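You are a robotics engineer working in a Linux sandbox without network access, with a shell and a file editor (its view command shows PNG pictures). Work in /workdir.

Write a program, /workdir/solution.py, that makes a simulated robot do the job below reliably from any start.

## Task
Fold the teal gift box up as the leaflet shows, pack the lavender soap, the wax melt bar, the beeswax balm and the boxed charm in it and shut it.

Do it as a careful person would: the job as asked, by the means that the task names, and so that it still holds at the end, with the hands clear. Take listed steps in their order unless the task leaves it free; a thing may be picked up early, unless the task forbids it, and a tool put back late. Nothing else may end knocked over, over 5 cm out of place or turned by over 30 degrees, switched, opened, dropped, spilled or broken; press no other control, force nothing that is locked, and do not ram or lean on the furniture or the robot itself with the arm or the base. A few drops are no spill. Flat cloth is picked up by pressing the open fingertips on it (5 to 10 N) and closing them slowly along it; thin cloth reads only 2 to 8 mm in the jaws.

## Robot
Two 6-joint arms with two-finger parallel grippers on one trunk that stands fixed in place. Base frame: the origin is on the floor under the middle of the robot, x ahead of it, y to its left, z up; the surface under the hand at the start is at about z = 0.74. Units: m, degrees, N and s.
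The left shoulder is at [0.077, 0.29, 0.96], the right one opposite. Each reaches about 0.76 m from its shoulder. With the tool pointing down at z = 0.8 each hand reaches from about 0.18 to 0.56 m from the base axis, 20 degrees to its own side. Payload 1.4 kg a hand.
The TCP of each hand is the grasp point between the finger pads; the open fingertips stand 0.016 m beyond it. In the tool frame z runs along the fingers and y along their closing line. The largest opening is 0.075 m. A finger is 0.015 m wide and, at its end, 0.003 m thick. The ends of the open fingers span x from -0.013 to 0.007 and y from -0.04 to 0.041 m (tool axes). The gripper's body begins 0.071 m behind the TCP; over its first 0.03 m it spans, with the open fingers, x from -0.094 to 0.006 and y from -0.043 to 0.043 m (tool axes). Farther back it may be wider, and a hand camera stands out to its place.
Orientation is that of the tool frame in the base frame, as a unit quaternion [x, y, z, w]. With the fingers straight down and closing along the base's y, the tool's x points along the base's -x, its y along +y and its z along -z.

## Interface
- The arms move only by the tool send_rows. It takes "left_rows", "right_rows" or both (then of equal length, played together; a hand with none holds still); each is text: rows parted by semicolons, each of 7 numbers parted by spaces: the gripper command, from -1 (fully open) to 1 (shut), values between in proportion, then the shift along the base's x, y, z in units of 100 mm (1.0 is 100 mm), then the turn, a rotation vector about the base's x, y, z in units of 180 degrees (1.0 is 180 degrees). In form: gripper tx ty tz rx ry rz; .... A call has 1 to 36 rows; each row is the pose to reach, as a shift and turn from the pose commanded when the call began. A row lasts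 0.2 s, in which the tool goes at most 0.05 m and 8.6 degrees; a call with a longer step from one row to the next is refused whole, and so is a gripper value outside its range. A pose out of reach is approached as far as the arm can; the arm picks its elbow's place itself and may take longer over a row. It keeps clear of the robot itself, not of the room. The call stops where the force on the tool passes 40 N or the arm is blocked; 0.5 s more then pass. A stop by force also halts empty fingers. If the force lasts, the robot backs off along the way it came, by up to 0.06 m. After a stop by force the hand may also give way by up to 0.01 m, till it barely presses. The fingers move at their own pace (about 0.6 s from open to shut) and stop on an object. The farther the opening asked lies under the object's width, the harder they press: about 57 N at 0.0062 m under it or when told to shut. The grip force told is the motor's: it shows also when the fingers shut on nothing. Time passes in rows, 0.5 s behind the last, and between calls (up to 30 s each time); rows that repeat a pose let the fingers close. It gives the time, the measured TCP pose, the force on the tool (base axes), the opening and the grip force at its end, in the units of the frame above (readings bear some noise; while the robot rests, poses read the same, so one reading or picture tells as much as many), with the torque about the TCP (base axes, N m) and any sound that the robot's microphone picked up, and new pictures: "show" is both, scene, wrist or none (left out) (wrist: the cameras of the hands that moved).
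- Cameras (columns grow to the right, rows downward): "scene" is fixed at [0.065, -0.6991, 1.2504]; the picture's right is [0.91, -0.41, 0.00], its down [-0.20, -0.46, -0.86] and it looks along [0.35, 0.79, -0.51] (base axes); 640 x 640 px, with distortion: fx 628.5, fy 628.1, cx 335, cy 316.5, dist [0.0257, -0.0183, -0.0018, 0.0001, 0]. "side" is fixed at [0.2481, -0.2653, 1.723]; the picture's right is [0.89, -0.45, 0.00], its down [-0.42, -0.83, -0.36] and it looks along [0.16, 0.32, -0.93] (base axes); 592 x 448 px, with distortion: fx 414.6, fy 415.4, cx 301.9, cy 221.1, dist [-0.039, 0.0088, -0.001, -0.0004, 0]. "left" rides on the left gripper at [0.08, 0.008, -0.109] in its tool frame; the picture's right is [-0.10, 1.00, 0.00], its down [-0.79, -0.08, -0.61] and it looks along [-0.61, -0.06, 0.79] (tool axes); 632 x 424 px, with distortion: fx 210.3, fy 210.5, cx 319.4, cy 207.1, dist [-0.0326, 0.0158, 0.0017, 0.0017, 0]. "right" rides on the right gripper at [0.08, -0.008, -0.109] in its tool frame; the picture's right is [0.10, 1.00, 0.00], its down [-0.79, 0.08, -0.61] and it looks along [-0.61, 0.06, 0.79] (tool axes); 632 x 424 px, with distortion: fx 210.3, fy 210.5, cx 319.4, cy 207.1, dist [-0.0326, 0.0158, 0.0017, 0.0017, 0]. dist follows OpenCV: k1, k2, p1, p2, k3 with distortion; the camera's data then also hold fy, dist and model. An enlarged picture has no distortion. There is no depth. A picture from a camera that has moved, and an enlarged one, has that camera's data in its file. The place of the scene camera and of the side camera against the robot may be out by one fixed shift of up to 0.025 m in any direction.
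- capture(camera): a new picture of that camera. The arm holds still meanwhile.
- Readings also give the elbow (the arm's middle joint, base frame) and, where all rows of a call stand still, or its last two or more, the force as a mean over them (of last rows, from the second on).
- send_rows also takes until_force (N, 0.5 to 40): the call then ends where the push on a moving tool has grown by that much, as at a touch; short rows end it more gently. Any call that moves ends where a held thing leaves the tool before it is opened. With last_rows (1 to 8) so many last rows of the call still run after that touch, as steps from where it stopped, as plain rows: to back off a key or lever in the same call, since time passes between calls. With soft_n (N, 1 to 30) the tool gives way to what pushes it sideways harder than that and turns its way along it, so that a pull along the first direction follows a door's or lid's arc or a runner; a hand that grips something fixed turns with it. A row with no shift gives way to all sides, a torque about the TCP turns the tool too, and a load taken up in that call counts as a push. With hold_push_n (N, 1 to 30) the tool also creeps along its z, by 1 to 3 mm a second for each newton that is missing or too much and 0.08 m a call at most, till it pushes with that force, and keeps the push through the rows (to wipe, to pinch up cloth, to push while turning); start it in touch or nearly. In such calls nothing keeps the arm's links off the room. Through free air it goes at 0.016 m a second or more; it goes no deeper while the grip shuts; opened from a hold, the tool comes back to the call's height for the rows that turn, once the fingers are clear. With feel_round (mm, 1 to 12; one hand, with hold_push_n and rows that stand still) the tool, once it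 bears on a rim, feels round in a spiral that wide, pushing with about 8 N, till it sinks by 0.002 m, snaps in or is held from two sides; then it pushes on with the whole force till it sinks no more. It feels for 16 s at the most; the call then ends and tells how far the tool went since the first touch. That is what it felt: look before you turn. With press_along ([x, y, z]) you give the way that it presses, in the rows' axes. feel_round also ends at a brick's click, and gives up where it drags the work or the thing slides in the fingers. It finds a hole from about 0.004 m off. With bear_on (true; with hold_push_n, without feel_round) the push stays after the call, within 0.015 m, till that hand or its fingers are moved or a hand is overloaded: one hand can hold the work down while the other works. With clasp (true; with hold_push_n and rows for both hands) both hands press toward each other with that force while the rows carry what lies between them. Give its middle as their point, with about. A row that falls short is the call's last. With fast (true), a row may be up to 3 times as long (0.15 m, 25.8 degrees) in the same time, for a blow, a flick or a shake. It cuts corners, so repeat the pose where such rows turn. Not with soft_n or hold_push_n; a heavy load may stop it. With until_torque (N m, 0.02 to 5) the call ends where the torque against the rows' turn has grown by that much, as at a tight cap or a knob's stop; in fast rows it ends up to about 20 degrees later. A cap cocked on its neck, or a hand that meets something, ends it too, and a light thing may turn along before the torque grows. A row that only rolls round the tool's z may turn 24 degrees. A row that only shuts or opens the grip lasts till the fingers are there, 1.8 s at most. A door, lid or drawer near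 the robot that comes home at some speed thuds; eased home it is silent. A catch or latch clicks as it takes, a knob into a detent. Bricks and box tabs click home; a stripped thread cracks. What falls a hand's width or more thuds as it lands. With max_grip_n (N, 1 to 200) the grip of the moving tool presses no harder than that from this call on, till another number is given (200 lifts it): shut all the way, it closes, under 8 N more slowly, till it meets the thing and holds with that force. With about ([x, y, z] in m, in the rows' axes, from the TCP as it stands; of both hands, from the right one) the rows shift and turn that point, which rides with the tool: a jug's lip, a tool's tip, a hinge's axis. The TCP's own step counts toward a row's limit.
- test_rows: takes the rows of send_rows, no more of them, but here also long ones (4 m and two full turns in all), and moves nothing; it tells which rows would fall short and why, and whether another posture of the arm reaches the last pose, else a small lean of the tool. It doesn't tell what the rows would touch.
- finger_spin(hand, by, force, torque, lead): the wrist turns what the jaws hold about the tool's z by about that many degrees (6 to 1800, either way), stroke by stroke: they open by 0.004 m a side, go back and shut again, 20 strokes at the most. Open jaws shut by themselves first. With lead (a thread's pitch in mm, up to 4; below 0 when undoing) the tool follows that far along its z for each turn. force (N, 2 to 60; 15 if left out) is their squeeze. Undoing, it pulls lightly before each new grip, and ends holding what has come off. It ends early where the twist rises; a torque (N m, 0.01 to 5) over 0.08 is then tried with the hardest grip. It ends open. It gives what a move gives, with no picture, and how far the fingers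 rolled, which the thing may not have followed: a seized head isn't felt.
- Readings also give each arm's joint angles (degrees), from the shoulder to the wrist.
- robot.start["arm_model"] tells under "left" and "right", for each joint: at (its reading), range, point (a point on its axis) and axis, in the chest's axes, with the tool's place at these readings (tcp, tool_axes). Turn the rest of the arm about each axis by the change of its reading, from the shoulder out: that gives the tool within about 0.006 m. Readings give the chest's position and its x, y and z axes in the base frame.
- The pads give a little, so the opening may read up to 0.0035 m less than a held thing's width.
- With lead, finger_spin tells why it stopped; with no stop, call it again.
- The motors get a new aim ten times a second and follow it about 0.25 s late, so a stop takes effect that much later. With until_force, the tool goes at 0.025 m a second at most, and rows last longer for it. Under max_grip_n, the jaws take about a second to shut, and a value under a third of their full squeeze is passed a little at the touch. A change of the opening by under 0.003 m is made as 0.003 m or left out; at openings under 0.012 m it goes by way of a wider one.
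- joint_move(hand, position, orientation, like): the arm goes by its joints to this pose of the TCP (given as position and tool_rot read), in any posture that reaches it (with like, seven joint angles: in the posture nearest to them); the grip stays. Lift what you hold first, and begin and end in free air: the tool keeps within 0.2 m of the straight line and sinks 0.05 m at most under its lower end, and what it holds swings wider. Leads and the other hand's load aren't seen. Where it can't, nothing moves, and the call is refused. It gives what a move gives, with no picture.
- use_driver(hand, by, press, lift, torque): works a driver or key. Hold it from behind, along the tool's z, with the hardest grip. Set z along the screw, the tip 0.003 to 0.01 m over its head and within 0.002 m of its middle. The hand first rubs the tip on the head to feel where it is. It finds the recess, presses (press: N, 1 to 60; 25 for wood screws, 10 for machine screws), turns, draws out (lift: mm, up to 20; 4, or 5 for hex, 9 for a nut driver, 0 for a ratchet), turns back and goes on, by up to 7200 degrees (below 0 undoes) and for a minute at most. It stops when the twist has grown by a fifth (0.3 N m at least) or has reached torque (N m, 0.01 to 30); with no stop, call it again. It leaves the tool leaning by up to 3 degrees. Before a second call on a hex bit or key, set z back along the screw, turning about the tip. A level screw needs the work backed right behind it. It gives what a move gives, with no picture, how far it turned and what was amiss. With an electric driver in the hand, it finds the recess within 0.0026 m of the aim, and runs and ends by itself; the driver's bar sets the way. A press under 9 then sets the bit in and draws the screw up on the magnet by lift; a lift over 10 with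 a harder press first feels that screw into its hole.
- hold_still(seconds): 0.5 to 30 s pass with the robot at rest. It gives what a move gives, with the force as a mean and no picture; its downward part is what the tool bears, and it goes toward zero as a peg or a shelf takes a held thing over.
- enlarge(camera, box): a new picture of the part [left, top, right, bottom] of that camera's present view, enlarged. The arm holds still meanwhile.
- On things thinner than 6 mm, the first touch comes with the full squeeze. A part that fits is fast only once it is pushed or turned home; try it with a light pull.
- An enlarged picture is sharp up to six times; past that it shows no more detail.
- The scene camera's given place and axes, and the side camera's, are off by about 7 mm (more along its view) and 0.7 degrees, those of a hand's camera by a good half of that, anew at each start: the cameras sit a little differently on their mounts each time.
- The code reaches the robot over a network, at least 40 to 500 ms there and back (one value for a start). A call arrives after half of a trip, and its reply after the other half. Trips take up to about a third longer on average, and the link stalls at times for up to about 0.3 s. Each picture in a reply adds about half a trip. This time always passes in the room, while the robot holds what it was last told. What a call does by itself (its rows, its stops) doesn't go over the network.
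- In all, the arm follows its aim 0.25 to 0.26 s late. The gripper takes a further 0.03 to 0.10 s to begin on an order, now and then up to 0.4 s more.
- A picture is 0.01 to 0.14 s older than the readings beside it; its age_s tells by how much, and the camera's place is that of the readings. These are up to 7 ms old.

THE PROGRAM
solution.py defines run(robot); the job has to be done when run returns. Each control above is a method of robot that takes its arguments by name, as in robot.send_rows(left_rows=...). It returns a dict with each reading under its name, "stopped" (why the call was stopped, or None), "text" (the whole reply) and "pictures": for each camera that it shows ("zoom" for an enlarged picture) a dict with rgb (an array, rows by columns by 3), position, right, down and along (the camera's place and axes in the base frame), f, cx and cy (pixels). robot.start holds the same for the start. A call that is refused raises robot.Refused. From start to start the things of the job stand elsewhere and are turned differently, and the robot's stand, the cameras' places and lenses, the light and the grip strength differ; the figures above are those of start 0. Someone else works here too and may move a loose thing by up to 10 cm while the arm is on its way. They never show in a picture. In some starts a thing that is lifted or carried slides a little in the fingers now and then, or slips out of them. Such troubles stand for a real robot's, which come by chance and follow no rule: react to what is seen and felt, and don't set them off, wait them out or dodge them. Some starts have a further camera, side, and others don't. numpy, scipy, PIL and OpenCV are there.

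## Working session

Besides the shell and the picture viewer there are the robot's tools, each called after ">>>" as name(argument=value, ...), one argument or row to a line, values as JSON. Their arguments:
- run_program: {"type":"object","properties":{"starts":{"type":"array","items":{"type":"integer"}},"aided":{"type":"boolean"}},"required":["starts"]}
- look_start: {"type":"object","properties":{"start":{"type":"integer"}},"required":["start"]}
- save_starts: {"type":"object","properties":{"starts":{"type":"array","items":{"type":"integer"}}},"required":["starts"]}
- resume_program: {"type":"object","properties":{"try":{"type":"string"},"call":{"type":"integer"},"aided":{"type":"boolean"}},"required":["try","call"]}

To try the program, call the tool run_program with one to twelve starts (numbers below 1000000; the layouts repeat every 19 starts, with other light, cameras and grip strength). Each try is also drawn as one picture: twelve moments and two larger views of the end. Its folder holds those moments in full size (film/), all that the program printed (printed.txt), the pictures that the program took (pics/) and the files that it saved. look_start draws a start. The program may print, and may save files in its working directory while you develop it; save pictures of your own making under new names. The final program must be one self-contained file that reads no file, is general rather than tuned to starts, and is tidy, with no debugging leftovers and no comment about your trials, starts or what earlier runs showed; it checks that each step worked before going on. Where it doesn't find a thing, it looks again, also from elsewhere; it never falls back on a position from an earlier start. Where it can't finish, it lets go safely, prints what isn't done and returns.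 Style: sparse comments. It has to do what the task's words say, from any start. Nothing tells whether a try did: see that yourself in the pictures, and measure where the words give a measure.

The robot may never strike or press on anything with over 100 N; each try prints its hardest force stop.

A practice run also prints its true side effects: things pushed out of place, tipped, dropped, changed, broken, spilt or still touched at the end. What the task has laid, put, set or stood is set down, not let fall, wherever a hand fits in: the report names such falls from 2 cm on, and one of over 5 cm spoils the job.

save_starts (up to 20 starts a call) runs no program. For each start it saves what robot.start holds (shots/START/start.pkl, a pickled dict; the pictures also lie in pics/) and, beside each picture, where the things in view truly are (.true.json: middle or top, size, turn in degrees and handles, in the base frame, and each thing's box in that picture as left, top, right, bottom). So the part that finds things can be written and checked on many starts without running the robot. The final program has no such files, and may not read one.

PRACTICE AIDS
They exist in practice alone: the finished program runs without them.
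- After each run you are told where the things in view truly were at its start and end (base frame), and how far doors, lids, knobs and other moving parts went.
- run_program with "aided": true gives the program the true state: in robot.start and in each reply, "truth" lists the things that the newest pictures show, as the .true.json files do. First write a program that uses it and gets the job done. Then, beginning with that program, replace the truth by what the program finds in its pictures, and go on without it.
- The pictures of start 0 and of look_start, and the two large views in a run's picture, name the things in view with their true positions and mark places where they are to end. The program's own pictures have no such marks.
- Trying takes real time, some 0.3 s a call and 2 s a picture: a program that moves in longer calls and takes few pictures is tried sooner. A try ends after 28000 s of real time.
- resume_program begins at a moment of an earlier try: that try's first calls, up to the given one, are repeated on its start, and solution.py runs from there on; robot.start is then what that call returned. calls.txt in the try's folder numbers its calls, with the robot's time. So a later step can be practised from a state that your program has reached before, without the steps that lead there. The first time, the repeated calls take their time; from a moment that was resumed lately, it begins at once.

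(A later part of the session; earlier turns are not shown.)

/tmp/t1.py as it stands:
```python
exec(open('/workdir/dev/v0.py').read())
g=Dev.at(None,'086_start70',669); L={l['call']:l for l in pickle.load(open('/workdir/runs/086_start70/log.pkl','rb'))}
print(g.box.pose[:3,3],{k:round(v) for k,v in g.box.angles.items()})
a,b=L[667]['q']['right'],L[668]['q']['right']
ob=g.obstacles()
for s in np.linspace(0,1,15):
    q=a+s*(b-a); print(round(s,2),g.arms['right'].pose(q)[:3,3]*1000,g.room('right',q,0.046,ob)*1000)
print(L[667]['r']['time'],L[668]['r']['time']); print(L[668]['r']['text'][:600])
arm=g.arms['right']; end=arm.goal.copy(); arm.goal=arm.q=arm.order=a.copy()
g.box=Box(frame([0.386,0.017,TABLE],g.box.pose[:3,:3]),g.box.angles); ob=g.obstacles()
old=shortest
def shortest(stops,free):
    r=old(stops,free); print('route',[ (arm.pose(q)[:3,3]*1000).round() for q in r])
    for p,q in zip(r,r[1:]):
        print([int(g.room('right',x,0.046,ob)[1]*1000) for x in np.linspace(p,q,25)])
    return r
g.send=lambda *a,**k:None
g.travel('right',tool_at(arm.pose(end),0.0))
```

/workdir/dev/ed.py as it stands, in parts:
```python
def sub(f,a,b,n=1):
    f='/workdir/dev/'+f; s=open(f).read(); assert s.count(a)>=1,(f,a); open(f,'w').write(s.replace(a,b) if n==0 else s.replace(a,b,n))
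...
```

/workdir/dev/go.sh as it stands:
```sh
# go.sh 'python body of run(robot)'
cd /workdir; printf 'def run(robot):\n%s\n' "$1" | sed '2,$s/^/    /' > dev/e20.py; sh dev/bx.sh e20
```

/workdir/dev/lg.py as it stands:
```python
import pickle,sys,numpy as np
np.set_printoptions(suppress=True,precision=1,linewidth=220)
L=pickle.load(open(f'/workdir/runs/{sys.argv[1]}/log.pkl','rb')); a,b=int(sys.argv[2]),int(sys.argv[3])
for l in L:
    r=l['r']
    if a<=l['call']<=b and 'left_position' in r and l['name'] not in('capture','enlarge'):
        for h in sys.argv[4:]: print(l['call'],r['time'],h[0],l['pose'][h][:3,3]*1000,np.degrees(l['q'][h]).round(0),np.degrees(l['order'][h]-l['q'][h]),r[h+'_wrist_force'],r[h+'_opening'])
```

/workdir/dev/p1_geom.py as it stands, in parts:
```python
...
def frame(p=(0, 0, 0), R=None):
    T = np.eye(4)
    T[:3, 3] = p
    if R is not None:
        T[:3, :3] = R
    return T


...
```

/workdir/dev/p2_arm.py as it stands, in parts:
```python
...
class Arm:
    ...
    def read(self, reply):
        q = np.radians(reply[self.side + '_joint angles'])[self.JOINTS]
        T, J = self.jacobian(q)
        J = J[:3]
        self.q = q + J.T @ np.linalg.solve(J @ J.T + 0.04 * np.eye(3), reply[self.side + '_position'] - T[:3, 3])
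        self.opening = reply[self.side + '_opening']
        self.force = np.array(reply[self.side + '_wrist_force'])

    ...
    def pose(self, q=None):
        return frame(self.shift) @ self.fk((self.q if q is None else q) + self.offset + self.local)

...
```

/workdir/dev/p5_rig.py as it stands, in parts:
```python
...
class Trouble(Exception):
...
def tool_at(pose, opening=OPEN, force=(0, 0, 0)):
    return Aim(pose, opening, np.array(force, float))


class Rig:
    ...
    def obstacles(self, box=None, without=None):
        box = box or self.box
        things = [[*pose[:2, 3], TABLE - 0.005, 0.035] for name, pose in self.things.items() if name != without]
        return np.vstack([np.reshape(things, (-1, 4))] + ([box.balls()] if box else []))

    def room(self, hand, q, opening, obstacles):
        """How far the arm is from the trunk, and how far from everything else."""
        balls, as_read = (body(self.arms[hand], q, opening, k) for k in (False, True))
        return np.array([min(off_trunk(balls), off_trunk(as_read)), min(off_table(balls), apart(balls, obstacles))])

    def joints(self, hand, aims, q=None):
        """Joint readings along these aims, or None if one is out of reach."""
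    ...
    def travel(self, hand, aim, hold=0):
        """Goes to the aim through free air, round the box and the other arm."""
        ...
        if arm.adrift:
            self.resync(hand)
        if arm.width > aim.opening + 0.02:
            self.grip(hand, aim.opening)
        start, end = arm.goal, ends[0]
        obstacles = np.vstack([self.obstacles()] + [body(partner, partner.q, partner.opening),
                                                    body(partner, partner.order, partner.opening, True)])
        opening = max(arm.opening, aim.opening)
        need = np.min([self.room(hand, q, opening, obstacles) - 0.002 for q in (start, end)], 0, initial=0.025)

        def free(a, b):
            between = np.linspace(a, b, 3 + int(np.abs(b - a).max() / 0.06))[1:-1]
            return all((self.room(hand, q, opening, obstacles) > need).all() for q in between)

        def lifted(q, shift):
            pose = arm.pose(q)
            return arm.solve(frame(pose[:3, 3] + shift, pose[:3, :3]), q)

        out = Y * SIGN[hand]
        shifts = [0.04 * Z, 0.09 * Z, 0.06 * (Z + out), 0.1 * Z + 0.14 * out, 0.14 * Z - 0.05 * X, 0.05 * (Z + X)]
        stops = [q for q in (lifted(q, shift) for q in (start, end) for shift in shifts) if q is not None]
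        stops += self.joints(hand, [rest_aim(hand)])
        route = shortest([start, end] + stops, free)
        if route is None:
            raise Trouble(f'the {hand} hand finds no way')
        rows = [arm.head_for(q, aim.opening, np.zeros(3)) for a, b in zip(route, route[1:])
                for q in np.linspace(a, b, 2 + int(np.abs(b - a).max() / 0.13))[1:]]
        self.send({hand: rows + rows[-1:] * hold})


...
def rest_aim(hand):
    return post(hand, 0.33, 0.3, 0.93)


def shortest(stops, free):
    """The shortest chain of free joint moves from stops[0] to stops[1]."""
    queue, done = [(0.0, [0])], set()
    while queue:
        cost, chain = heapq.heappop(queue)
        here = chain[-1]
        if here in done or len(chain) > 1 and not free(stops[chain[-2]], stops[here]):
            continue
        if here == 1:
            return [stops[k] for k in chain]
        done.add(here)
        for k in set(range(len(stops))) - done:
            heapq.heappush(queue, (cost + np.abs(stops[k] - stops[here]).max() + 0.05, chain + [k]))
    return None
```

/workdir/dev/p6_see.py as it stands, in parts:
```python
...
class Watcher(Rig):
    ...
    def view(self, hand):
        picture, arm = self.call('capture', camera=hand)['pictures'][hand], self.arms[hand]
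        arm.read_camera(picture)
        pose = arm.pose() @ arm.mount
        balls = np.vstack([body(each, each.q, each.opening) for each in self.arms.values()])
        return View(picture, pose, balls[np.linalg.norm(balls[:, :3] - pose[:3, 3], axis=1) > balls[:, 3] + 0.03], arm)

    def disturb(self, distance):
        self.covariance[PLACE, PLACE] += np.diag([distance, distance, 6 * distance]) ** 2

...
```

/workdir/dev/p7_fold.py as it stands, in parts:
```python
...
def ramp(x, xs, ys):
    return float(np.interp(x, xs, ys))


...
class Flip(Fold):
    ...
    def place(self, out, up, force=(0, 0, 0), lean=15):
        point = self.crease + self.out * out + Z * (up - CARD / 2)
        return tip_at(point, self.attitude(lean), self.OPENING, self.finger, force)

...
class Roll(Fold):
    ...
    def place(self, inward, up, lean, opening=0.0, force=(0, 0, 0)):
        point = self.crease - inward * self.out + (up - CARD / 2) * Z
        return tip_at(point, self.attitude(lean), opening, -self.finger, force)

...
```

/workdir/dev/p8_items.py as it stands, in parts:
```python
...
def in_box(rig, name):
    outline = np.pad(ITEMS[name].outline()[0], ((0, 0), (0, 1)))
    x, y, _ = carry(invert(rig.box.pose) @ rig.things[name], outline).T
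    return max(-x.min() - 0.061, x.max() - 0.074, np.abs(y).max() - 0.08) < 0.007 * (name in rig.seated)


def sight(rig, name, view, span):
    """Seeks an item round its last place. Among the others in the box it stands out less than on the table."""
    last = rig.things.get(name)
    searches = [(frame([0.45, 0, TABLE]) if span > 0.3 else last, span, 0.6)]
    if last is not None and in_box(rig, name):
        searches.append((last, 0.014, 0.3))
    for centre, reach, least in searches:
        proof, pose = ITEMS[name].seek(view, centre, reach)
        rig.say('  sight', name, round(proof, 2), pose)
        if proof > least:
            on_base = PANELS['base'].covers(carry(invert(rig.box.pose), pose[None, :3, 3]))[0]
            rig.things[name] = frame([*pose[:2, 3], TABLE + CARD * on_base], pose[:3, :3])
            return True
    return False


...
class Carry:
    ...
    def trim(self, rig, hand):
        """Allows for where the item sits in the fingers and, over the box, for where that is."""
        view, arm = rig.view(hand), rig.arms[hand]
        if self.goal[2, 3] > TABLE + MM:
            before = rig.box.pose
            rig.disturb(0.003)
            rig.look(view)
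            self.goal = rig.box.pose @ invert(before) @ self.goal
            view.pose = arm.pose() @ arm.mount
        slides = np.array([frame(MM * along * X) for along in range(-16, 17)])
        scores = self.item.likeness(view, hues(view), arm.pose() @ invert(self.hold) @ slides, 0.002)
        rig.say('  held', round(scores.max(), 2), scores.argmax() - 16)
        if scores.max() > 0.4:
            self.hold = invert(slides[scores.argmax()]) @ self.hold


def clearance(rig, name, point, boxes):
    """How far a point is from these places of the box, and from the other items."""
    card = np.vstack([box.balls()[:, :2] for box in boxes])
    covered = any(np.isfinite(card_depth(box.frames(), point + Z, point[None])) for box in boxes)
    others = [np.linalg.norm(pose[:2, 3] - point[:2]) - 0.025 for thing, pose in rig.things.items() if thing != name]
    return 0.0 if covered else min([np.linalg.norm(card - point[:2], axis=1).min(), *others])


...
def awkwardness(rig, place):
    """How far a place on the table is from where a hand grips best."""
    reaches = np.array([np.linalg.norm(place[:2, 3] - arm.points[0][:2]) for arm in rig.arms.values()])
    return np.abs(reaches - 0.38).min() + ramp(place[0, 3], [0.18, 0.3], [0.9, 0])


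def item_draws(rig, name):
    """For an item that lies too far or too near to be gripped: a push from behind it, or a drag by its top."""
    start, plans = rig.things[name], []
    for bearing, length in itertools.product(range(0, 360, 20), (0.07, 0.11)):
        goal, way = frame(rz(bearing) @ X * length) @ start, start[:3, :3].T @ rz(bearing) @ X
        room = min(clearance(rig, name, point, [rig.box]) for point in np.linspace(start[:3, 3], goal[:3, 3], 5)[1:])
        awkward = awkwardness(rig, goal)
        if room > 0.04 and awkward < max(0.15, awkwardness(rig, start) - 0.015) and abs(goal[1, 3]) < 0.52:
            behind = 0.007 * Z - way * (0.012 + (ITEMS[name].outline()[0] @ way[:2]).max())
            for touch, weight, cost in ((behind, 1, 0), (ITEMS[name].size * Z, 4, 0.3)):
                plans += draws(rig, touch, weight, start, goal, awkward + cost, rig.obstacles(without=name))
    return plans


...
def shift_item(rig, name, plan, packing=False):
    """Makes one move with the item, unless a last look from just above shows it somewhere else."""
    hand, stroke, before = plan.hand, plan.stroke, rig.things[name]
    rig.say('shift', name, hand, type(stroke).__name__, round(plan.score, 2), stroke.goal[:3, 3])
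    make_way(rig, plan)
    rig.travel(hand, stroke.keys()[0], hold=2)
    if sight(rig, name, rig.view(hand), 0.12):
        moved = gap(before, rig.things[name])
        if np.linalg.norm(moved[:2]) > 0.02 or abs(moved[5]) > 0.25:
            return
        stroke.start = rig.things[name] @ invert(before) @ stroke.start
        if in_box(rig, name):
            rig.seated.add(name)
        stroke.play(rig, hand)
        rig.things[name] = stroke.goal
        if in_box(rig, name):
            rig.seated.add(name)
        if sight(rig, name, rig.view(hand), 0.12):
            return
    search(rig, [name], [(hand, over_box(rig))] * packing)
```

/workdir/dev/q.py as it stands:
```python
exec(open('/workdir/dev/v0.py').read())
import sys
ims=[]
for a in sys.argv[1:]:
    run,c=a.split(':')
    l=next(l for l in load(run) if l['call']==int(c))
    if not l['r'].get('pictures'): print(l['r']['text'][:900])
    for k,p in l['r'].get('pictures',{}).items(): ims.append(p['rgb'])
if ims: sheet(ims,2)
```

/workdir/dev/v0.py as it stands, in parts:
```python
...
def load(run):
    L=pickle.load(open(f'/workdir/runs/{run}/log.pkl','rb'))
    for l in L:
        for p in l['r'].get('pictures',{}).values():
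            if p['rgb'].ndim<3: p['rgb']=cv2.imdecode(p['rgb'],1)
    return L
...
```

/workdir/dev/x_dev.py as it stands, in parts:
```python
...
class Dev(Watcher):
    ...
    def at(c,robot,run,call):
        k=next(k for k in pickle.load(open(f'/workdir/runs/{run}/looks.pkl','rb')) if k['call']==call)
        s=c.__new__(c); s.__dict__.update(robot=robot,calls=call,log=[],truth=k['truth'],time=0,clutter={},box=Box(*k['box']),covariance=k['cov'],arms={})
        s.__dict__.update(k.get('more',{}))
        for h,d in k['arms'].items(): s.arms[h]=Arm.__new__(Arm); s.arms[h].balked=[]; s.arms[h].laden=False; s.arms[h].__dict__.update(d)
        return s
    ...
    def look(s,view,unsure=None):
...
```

```bash
cd /workdir/dev; cat ed.py; head -30 p1_geom.py; python3 - <<'E'
import re
p='/workdir/dev/p5_rig.py'; s=open(p).read()
old=s[s.index("        need = np.min([self.room(hand, q, opening, obstacles) - 0.002"):s.index("        def lifted(q, shift):")]
new='''        tight = [(arm.pose(q)[:3, 3], self.room(hand, q, opening, obstacles) - 0.002) for q in (start, end)]

        def need(q, growth):
            """Near an end that has little room, the way may have as little."""
            here = arm.pose(q)[:3, 3]
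            return np.min([room + growth * max(np.linalg.norm(here - place) - 0.04, 0) for place, room in tight],
                          0, initial=0.025)

        def free(growth, a, b):
            between = np.linspace(a, b, 3 + int(np.abs(b - a).max() / 0.06))[1:-1]
            return all((self.room(hand, q, opening, obstacles) > need(q, growth)).all() for q in between)

'''
s=s.replace(old,new)
s=s.replace('''        stops = [q for q in (lifted(q, shift) for q in (start, end) for shift in shifts) if q is not None]
        stops += self.joints(hand, [rest_aim(hand)])
        route = shortest([start, end] + stops, free)
''','''        stops = [q for q in (lifted(q, shift) for q in (start, end) for shift in shifts) if q is not None]
        stops = [start, end] + stops + self.joints(hand, [rest_aim(hand)])
        route = shortest(stops, partial(free, 0.2)) or shortest(stops, partial(free, 0))
''')
open(p,'w').write(s)
E
```

```text
def sub(f,a,b,n=1):
    f='/workdir/dev/'+f; s=open(f).read(); assert s.count(a)>=1,(f,a); open(f,'w').write(s.replace(a,b) if n==0 else s.replace(a,b,n))
def cut(f,a,b,new):
    "replace from the start of a up to (not including) b; b None = end"
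    f='/workdir/dev/'+f; s=open(f).read(); i=s.index(a); j=len(s) if b is None else s.index(b,i+1); open(f,'w').write(s[:i]+new+s[j:])
import copy
import heapq
import itertools
import re
from collections import namedtuple
from contextlib import suppress

import cv2
import numpy as np
from scipy.optimize import least_squares
from scipy.spatial.transform import Rotation

SIDES = ('left', 'right')
SIGN = {'left': 1, 'right': -1}
TABLE = 0.74
CARD = 0.0028
MM = 0.001


def turn(vector):
    return cv2.Rodrigues(np.asarray(vector, float))[0]


def turn_vector(R):
    return Rotation.from_matrix(R).as_rotvec()


def frame(p=(0, 0, 0), R=None):
    T = np.eye(4)
    T[:3, 3] = p
```

```bash
cd /workdir/dev; python3 - <<'E'
exec(open('ed.py').read())
sub('p1_geom.py','from contextlib import suppress\n','from contextlib import suppress\nfrom functools import partial\n')
sub('p8_items.py','''    """Seeks an item round its last place. Among the others in the box it stands out less than on the table."""''','''    """Seeks an item round its last place. It stands out less in the box, or where the fingers hide a part of it."""''')
sub('p8_items.py','''    if last is not None and in_box(rig, name):
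        searches.append((last, 0.014, 0.3))
''','''    if last is not None and in_box(rig, name):
        searches.append((last, 0.014, 0.3))
    elif span < 0.3:
        searches.append((last, 0.007, 0.4))
''')
sub('p8_items.py','''            before = rig.box.pose
            rig.disturb(0.003)
            rig.look(view)
''','''            before = rig.box.pose
            rig.disturb(0.003)
            if not rig.look(view):
                raise Trouble('the box is not seen under the item')
''')
sub('p8_items.py','''    if sight(rig, name, rig.view(hand), 0.12):
        moved''','''    if sight(rig, name, rig.view(hand), 0.12) or isinstance(stroke, Draw):
        moved''')
E
cat e16.py; sh go.sh "g=Dev.resume(robot,'086_start70/raise_back.pkl')
run_steps(g,8)"
```

```text
def run(robot): run_steps(Dev(robot))
```

>>> resume_program(
  try="086_start70",
  call=520,
  aided=true,
)

```text
start 70: the program ran to its end; ended at 1690 s after 224 calls; force stops 1, the hardest at 40 N; side effects: none; picture: runs/087_start70/film.png
truly, at the start (base frame, m): teal gift box middle [0.313, -0.028, 0.741], turned -66.0 degrees; lavender soap middle [0.403, 0.256, 0.749], turned -150.0 degrees; teal gift box inside top [0.315, -0.027, 0.743], turned -66.0 degrees; wax melt bar middle [0.209, 0.185, 0.748], turned -75.0 degrees; beeswax balm middle [0.231, -0.285, 0.749], turned 94.0 degrees; boxed charm middle [0.389, -0.203, 0.748], turned 86.0 degrees; teal gift box right side middle [0.36, -0.132, 0.741], turned to 0.0 degrees (shut 90.0, open 0.0); teal gift box right front ear middle [0.268, -0.174, 0.741], turned to -0.0 degrees (shut 90.0, open 0.0); teal gift box right back ear middle [0.45, -0.091, 0.741], turned to 0.0 degrees (shut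 90.0, open 0.0); teal gift box left back ear middle [0.356, 0.117, 0.741], turned to 0.0 degrees (shut 90.0, open 0.0); teal gift box front wall middle [0.223, -0.069, 0.741], turned to -0.0 degrees (shut 90.0, open 0.0); teal gift box left side middle [0.266, 0.076, 0.741], turned to 0.0 degrees (shut 90.0, open 0.0); teal gift box wall top middle [0.199, -0.08, 0.741], turned to -0.0 degrees (shut 90.0, open 0.0); teal gift box back wall middle [0.403, 0.013, 0.741], turned to -0.0 degrees (shut 90.0, open 0.0); teal gift box inner wall middle [0.176, -0.09, 0.741], turned to 0.0 degrees (shut 90.0, open 0.0); teal gift box left lid wing middle [0.448, 0.148, 0.741], turned to 0.0 degrees (shut 90.0, open 0.0)
truly, at the end (base frame, m): teal gift box middle [0.394, 0.012, 0.741], turned 175.0 degrees; teal gift box wall top middle [0.401, 0.085, 0.787], turned to 79.9 degrees (shut 90.0, open 0.0); teal gift box front wall middle [0.401, 0.088, 0.764], turned to 89.5 degrees (shut 90.0, open 0.0); teal gift box inner wall middle [0.4, 0.081, 0.766], turned to 99.0 degrees (shut 90.0, open 0.0); teal gift box lid flap middle [0.4, 0.077, 0.768], turned to 86.8 degrees (shut 90.0, open 0.0); teal gift box back wall middle [0.388, -0.066, 0.764], turned to 87.2 degrees (shut 90.0, open 0.0); teal gift box right side middle [0.304, 0.019, 0.764], turned to 91.3 degrees (shut 90.0, open 0.0); teal gift box right lid wing middle [0.311, 0.015, 0.77], turned to 101.4 degrees (shut 90.0, open 0.0); teal gift box lid middle [0.394, 0.005, 0.787], turned to 92.7 degrees (shut 90.0, open 0.0); teal gift box left lid wing middle [0.477, 0.0, 0.77], turned to 101.3 degrees (shut 90.0, open 0.0); teal gift box left side middle [0.485, 0.004, 0.764], turned to 90.4 degrees (shut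 90.0, open 0.0)
truly, parts that move: teal gift box right side turns from 90 (shut) to 0 (open) degrees: 0 at the start, 0 to 159.8 on the way, 91.3 at the end; teal gift box right front ear turns from 90 (shut) to 0 (open) degrees: -0 at the start, -75.7 to 143.2 on the way, 89.6 at the end; teal gift box right back ear turns from 90 (shut) to 0 (open) degrees: 0 at the start, -75.7 to 159.7 on the way, 89.4 at the end; teal gift box left back ear turns from 90 (shut) to 0 (open) degrees: 0 at the start, -75.4 to 154.7 on the way, 89.4 at the end; teal gift box front wall turns from 90 (shut) to 0 (open) degrees: -0 at the start, -0 to 90.6 on the way, 89.5 at the end; teal gift box left side turns from 90 (shut) to 0 (open) degrees: 0 at the start, 0 to 159.7 on the way, 90.4 at the end; teal gift box wall top turns from 90 (shut) to 0 (open) degrees: -0 at the start, -0 to 97.9 on the way, 79.9 at the end; teal gift box back wall turns from 90 (shut) to 0 (open) degrees: -0 at the start, -1 to 90.6 on the way, 87.2 at the end
```

```bash
cd /workdir; ls runs | tail -3; grep -v " look " runs/087_start70/out.txt | cut -c1-190
```

```text
086_start74
086_start75
087_start70
520 shift lavender soap left Carry 1.0 [ 0.34 -0.01  0.74]
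522   sight lavender soap 0.94 [-4.  8.  1.]
527   gripped 0.0436
530   held 0.78 8
537   sight lavender soap 0.96 [-1. -3.  0.]
537 shift wax melt bar left Draw 0.53 [0.31 0.15 0.74]
540   sight wax melt bar 0.47 [-3. -0. -1.]
540   sight wax melt bar 0.47 [-3.  0. -1.]
547   sight wax melt bar 0.5 [-2.  2.  0.]
547 shift wax melt bar left Carry 0.87 [0.42 0.05 0.74]
549   sight wax melt bar 0.8 [ 4. -5.  0.]
554   gripped 0.0356
! 556 stopped in row 6 (left hand): the held thing left the tool; the commanded pose is now the  
Mishap: stopped in row 6 (left hand): the held thing left the tool; the commanded pose is now the measured one
557 mishap [0.394, 0.011, 0.741] 175.0 0 fwl=89 wtp=79 iwl=99 lfp=59 lfer=89 llwg=101 rse=91 rfer=89 rlwg=101
583 studied 6 
583 shift wax melt bar left Carry 0.88 [0.43 0.03 0.74]
585   sight wax melt bar 0.84 [ 1. -4. -0.]
585 shift wax melt bar left Carry 0.9 [0.43 0.03 0.74]
587   sight wax melt bar 0.85 [ 3. -0. -0.]
592   gripped 0.0
Mishap: the fingers have missed an item
593 mishap [0.394, 0.011, 0.741] 175.0 0 
618 studied 6 
618 shift wax melt bar left Carry 0.89 [0.43 0.04 0.74]
620   sight wax melt bar 0.67 [ 2. -2. -1.]
620 shift wax melt bar left Carry 0.59 [0.43 0.04 0.74]
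622   sight wax melt bar 0.84 [3. 1. 0.]
626   gripped 0.0356
629   held 0.77 4
636   sight wax melt bar 0.82 [ 1. -3.  1.]
636 shift boxed charm right Carry 0.41 [0.36 0.04 0.74]
639   sight boxed charm 0.89 [  1. -10.   0.]
644   gripped 0.0356
647   held 0.55 8
654   sight boxed charm 0.7 [ 3. -1.  2.]
654 shift beeswax balm right Carry 0.57 [ 0.38 -0.37  0.74]
656   sight beeswax balm 0.82 [-1. -6. 86.]
661   gripped 0.0464
664   held 0.61 5
671   sight beeswax balm 0.72 [-1. -7. 45.]
671 shift beeswax balm right Carry 0.92 [ 0.43 -0.02  0.74]
673   sight beeswax balm 0.72 [ 2. -9. 45.]
678   gripped 0.0464
681   held 0.33 8
688   sight beeswax balm 0.55 [ 1. -4. 45.]
688   sight beeswax balm 0.55 [ 1. -4. 45.]
690   sight beeswax balm 0.62 [-5. -6. 51.]
690   sight boxed charm 0.4 [-7.  3.  2.]
690   sight wax melt bar 0.68 [-3. -1. -0.]
690   sight lavender soap 0.82 [-6.  2.  2.]
checkpoint pack call 690 t 1532.4
698 shut left 1.0 ('front wall', 108, 0, 1, 8) ('back wall', 180, 0, -1, 8)
711   nudged 4.5 -1.3670242754423578
713   lowered 3 163.8
715   lowered 3.5 166.0
717   lowered 5 166.7
718 tucked [0.394, 0.01, 0.741] 175.0 0 bwl=87 ld=79 lfp=108 lber=89 rber=92
742 studied 6 bwl=87/87 ld=89/93 lfp=102/87
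checkpoint shut_lid call 742 t 1658.7
744 end [0.394, 0.012, 0.741] 175.0 0 fwl=89 wtp=79 iwl=99 bwl=87 ld=92 lfp=86 lse=90 llwg=101 rse=91 rber=89 rlwg=101
```

```bash
cd /workdir; python3 dev/lg.py 087_start70 541 560 left; grep " look " runs/087_start70/out.txt | head -4; python3 dev/q.py 087_start70:540 087_start70:547 087_start70:549 087_start70:557 087_start70:587 087_start70:593
```

```text
541 1252.9 l [208.8 188.3 782.8] [ 30.  36. 120.  50.  76. -15.] [ 0.3  0.8 -0.7 -1.2  0.7 -0.6] [-1.3, 2.0, 1.2] 0.0
542 1254.3 l [214.3 185.3 779.9] [ 30.  36. 120.  49.  76. -15.] [ 0.2 -1.1 -0.5 -0.5  0.6 -0.6] [1.1, -0.9, -1.6] 0.0
543 1255.8 l [211.2 187.7 780.5] [ 30.  36. 121.  49.  76. -15.] [ 0.1 -1.2  0.3  1.   0.4 -0.5] [2.3, -1.6, -1.5] 0.0
544 1257.3 l [206.  190.8 772.8] [ 30.  37. 121.  48.  77. -15.] [ 0.   1.4  0.2 -4.4  0.9 -0.6] [0.9, 0.3, 5.6] 0.0
545 1260.8 l [317.2 151.1 774.2] [ 26.  53.  86.  65.  77. -17.] [-0.3  1.4  0.   0.5  0.5  0.6] [-3.3, 0.6, 3.5] 0.0
546 1262.4 l [315.4 152.5 823.1] [ 26.  47.  85.  73.  77. -17.] [-0.3 -1.1 -0.1  0.5  0.4  0.6] [-0.5, -0.3, -1.8] 0.0
548 1266.6 l [317.2 148.3 826.7] [ 32.  14. 125.  30.  82. -40.] [ 0.2 -1.   0.8 -1.   0.3 -0.8] [2.7, -1.3, -0.9] 0.0634
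550 1268.7 l [318.1 144.7 782.8] [ 33.  22. 127.  22.  82. -40.] [ 0.3  0.7  0.8 -1.9  0.5  0.5] [0.3, -0.4, 1.1] 0.0634
551 1270.0 l [322.6 142.3 783. ] [ 33.  21. 127.  20.  82. -40.] [ 0.4 -1.2  0.7 -1.   0.4  0.5] [2.7, -1.9, -1.0] 0.0634
552 1271.4 l [323.2 140.8 784.4] [ 33.  21. 127.  20.  82. -40.] [ 0.3 -1.2  0.5 -0.7 -0.4  0.5] [3.0, -0.5, -0.4] 0.0634
553 1272.7 l [319.1 142.5 759.8] [ 33.  25. 128.  16.  81. -40.] [ 0.2  1.1  0.4 -1.1 -0.3  0.4] [1.2, 0.2, 1.2] 0.0634
554 1275.7 l [318.2 141.8 757.8] [ 33.  26. 129.  15.  81. -39.] [ 0.1  0.9  0.1 -0.4 -0.2  0.2] [-1.2, 1.0, 2.2] 0.0356
555 1277.3 l [325.9 138.2 820.7] [ 33.  16. 124.  28.  82. -40.] [ 0.2 -1.3 -0.7  1.4 -0.3  0.4] [-0.1, -0.3, -1.7] 0.0356
556 1279.8 l [340.2 216.1 866.9] [ 18.  13. 116.  44.  85. -21.] [ 17.6  28.3 -31.5  -1.9  11.3  55.6] [0.0, -0.4, -2.3] 0.0151
558 1281.4 l [339.6 215.7 866.1] [ 18.  13. 116.  44.  85. -22.] [-0.1 -0.1 -0.  -0.   0.1  0. ] [-1.3, 0.2, -0.4] 0.0299
559 1283.4 l [334.3 222.4 935.1] [ 17.   7. 107.  59.  85. -23.] [-0.3 -0.8 -1.3  0.9 -0.6 -0.4] [-1.0, -1.3, -1.7] 0.0299
560 1286.0 l [330.9 301.2 929.6] [  0.   9. 107.  62.  89.  -0.] [-0.2  1.  -0.7  0.7  0.5  1. ] [-1.9, -1.0, -0.5] 0.0745
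530  look l 291/320 [-2 -3  0] 
577  look l 415/449 [ 6 -4  0] lfp=52/59
577  look l 286/300 [ 6 -4  0] lfp=52/59
577  look r 542/564 [ 6 -3  0] 
```

View /tmp/m.png

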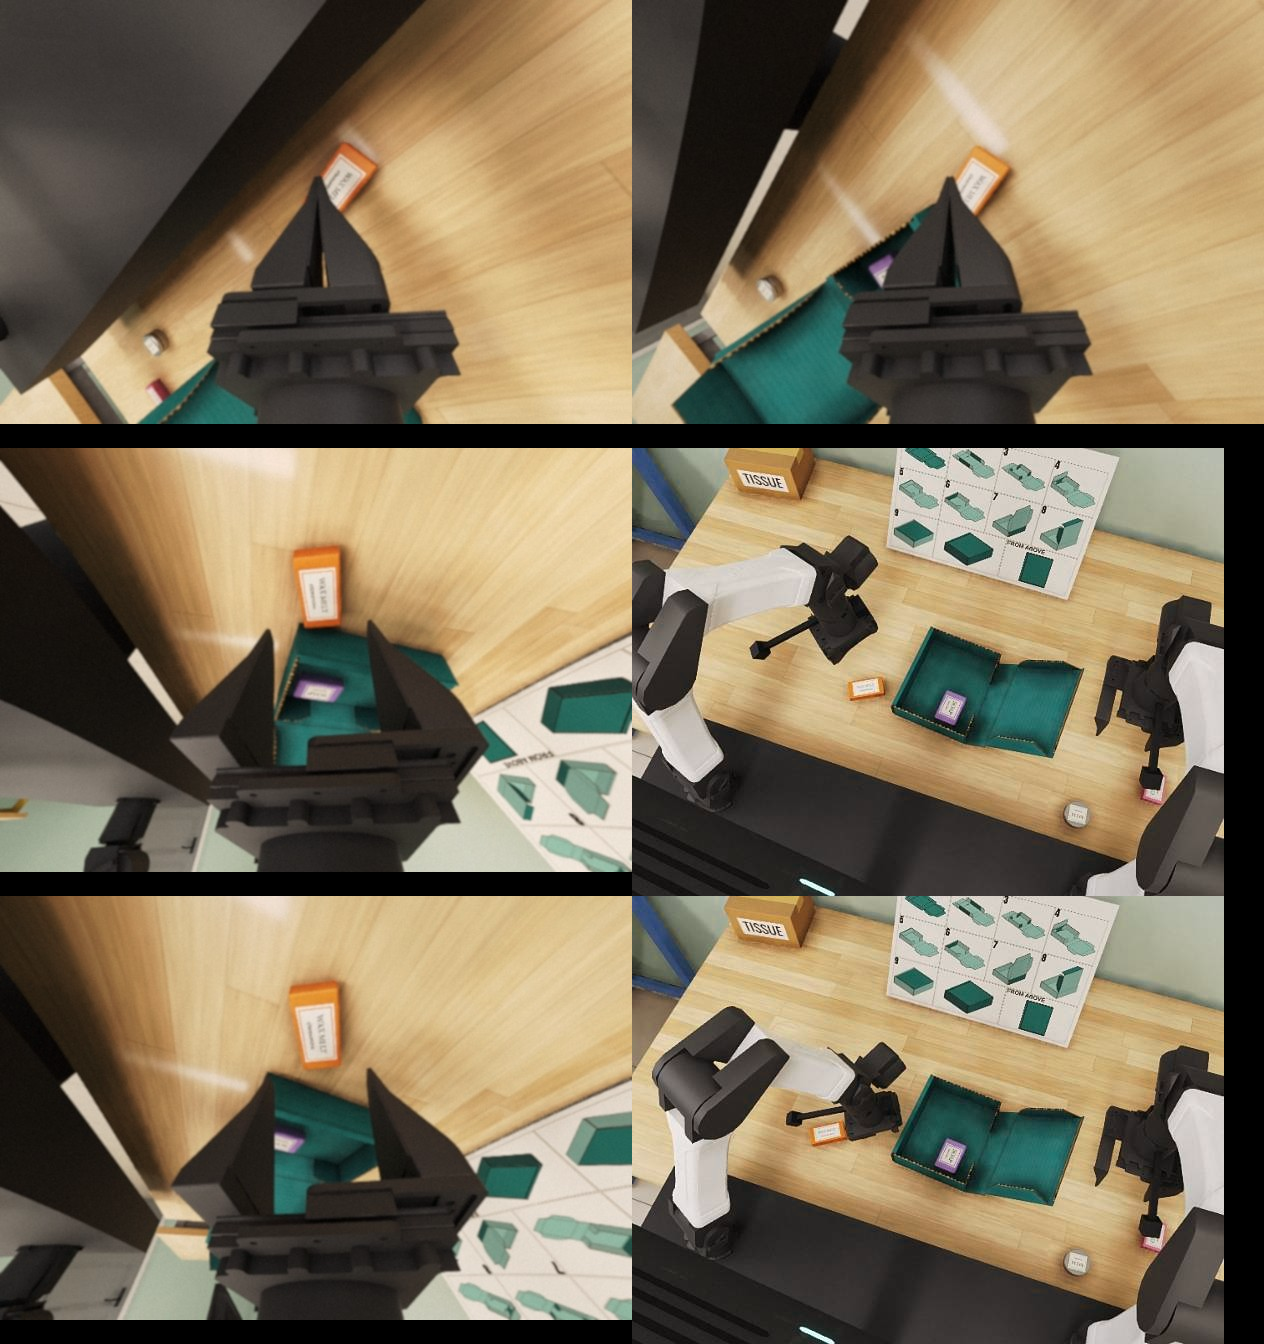

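```bash
cd /workdir; cat > /tmp/t2.py <<'E'
exec(open('/workdir/dev/v0.py').read())
g=Dev.at(None,'087_start70',530); L={l['call']:l for l in pickle.load(open('/workdir/runs/087_start70/log.pkl','rb'))}
h='left'; arm=g.arms[h]; a=L[555]['q'][h]; end=L[556]['order'][h]
arm.goal=arm.q=arm.order=a.copy(); arm.opening=0.0356
g.things['lavender soap']=frame([0.345,-0.01,0.743]); g.things['wax melt bar']=frame([0.32,0.142,0.74])
ob=g.obstacles()
old=shortest
def shortest(stops,free):
    print([(arm.pose(q)[:3,3]*1000).round().tolist()+[(g.room(h,q,0.0356,ob)*1000).round().tolist()] for q in stops])
    r=old(stops,free); print('route',r and [ (arm.pose(q)[:3,3]*1000).round() for q in r])
    for p,q in [*zip(r,r[1:]),stops[:2]]:
        print([(g.room(h,x,0.0356,ob)*1000).astype(int).tolist() for x in np.linspace(p,q,12)])
    return r
g.send=lambda *a,**k:None
g.travel(h,tool_at(arm.pose(end),0.0))
E
python3 /tmp/t2.py | tail -8
```

```text
[[326.0, 138.0, 821.0, [104.0, 30.0]], [415.0, 44.0, 819.0, [116.0, 26.0]], [326.0, 138.0, 861.0, [119.0, 62.0]], [326.0, 138.0, 911.0, [134.0, 110.0]], [326.0, 198.0, 881.0, [125.0, 103.0]], [326.0, 278.0, 921.0, [138.0, 165.0]], [276.0, 138.0, 961.0, [114.0, 161.0]], [376.0, 138.0, 871.0, [171.0, 72.0]], [415.0, 44.0, 859.0, [133.0, 59.0]], [415.0, 44.0, 909.0, [165.0, 107.0]], [415.0, 104.0, 879.0, [144.0, 74.0]], [415.0, 184.0, 919.0, [171.0, 132.0]], [365.0, 44.0, 959.0, [178.0, 156.0]], [465.0, 44.0, 869.0, [183.0, 65.0]], [330.0, 300.0, 930.0, [163.0, 174.0]]]
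route [array([326., 138., 821.]), array([330., 300., 930.]), array([415.,  44., 819.])]
[[103, 29], [103, 44], [104, 54], [107, 66], [110, 80], [114, 94], [120, 109], [127, 125], [135, 141], [143, 152], [153, 163], [162, 173]]
[[162, 173], [160, 166], [159, 158], [157, 148], [154, 136], [152, 115], [148, 92], [144, 69], [139, 50], [132, 39], [124, 27], [115, 25]]
[[103, 29], [102, 25], [100, 21], [99, 19], [98, 20], [98, 21], [99, 21], [100, 19], [102, 18], [105, 19], [110, 21], [115, 25]]
```

```bash
cd /workdir/dev; python3 - <<'E'
exec(open('ed.py').read())
sub('p5_rig.py','(cost + np.abs(stops[k] - stops[here]).max() + 0.05, chain + [k])','(cost + np.linalg.norm(stops[k] - stops[here]) + 0.05, chain + [k])')
sub('p8_items.py','''        room = min(clearance(rig, name, point, [rig.box]) for point in np.linspace(start[:3, 3], goal[:3, 3], 5)[1:])
        awkward = awkwardness(rig, goal)
        if room > 0.04 and awkward < max(0.15, awkwardness(rig, start) - 0.015) and abs(goal[1, 3]) < 0.52:
''','''        room = [clearance(rig, name, point, [rig.box]) for point in np.linspace(start[:3, 3], goal[:3, 3], 5)[1:]]
        awkward = awkwardness(rig, goal)
        if min(room) > 0.04 and awkward < max(0.15, awkwardness(rig, start) - 0.015) and abs(goal[1, 3]) < 0.52:
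            awkward += ramp(room[-1], [0.04, 0.07], [0.25, 0])
''')
E
sh bx.sh e16; python3 /tmp/t2.py | grep route; python3 /tmp/t1.py | grep -A3 route; cat fake.py | head -60; cat o.sh
```

```text
route [array([326., 138., 821.]), array([415., 104., 879.]), array([415.,  44., 819.])]
route [array([ 287., -232.,  822.]), array([ 237., -232.,  962.]), array([419., -10., 824.])]
[-2, -2, -3, -2, -3, -1, 1, 2, 3, 4, 7, 8, 10, 13, 16, 20, 24, 27, 32, 37, 42, 48, 54, 61, 67]
[67, 60, 53, 48, 45, 44, 46, 40, 35, 33, 33, 36, 40, 46, 53, 60, 67, 74, 79, 73, 68, 64, 52, 41, 34]
# kinematic stand-in for the robot: checks that a program runs through
import pickle,sys,json,glob,os
import numpy as np
os.chdir('/tmp')
exec(compile(open('/workdir/solution.py').read(),'/workdir/solution.py','exec'))
class Fake:
    t=0
    def reply(s):
        r=dict(stopped=None,time=round(s.t,1),text='')
        for h,a in RIG.arms.items():
            q=np.zeros(7); q[Arm.JOINTS]=np.degrees(a.goal); r.update({h+'_joint angles':q,h+'_position':a.fk(a.goal)[:3,3],h+'_opening':a.width or 0.05,h+'_wrist_force':[0,0,0]})
        return r
    def send_rows(s,**kw):
        for k,v in kw.items():
            if k.endswith('_rows'):
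                a=np.array([r.split() for r in v.split(';')],float); d=np.diff(np.vstack([np.zeros(7),a]),axis=0); assert len(a)<=36 and np.linalg.norm(d[:,1:4],axis=1).max()<0.5
        s.t+=0.2*len(a)+0.7; return s.reply()
    def joint_move(s,**kw): return s.reply()
    def hold_still(s,seconds): s.t+=seconds; return s.reply()
Dev.find_box=lambda g:setattr(g,'box',g.true_box())
Dev.trim_cameras=lambda g:0
study=lambda g,f:0
_tw=take_wall
Fake.Refused=KeyError
def look(g,view,unsure=None):
    return 1
Dev.look=look; Dev.view=lambda g,h:type('V',(),{})(); Dev.note=lambda *a,**k:0; Dev.save=Dev.checkpoint=lambda *a:0
Carry.trim=lambda *a:0; Item.seek=lambda s,v,c,span:(0,c); Carry.holds=lambda s,a:True
def sight(rig,name,view,span):
    t=rig.truth[name]
    if name not in rig.things: rig.things[name]=frame([*t['centre'][:2],TABLE],rz(t['yaw']))
    return True
take_wall=lambda g,h,haul,squeeze=0:(g.travel(h,haul.aim(g.box,0.03,0.05)),g.move({h:[haul.aim(g.box)]}))
click_home=lambda g,h,r:g.move({h:[r.clamp(0.03,0.07)]})
_say=Dev.say
Dev.say=lambda g,*w: w[0].startswith(('  ','haul','surv','plunge','squeez')) or _say(g,*w)
for k in sys.argv[2:]:
    st=pickle.load(open(f'/workdir/shots/{k}/start.pkl','rb')); T={}
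    for f in glob.glob(f'/workdir/shots/{k}/pics/*.true.json'):
        for t in json.load(open(f))['things']: T[t['name']]=t
    st['truth']=list(T.values()); R=Fake(); R.start=st; RIG=Dev(R); t0=time.time(); print('=====',k)
    run_steps(RIG,0,int(sys.argv[1])); print('time',R.t,RIG.calls,round(time.time()-t0))
# summary of a batch: o.sh 066
cd /workdir/runs; for d in $1_start*; do echo "== $d: $(grep -c . $d/out.txt) lines; $(grep checkpoint $d/out.txt | tail -1)"; grep -E -B${2:-0} "^Mishap|GAVE|Error|^! " $d/out.txt | grep -v "heard" | cut -c1-${3:-130}; grep " end " $d/out.txt | cut -c1-200; done
```

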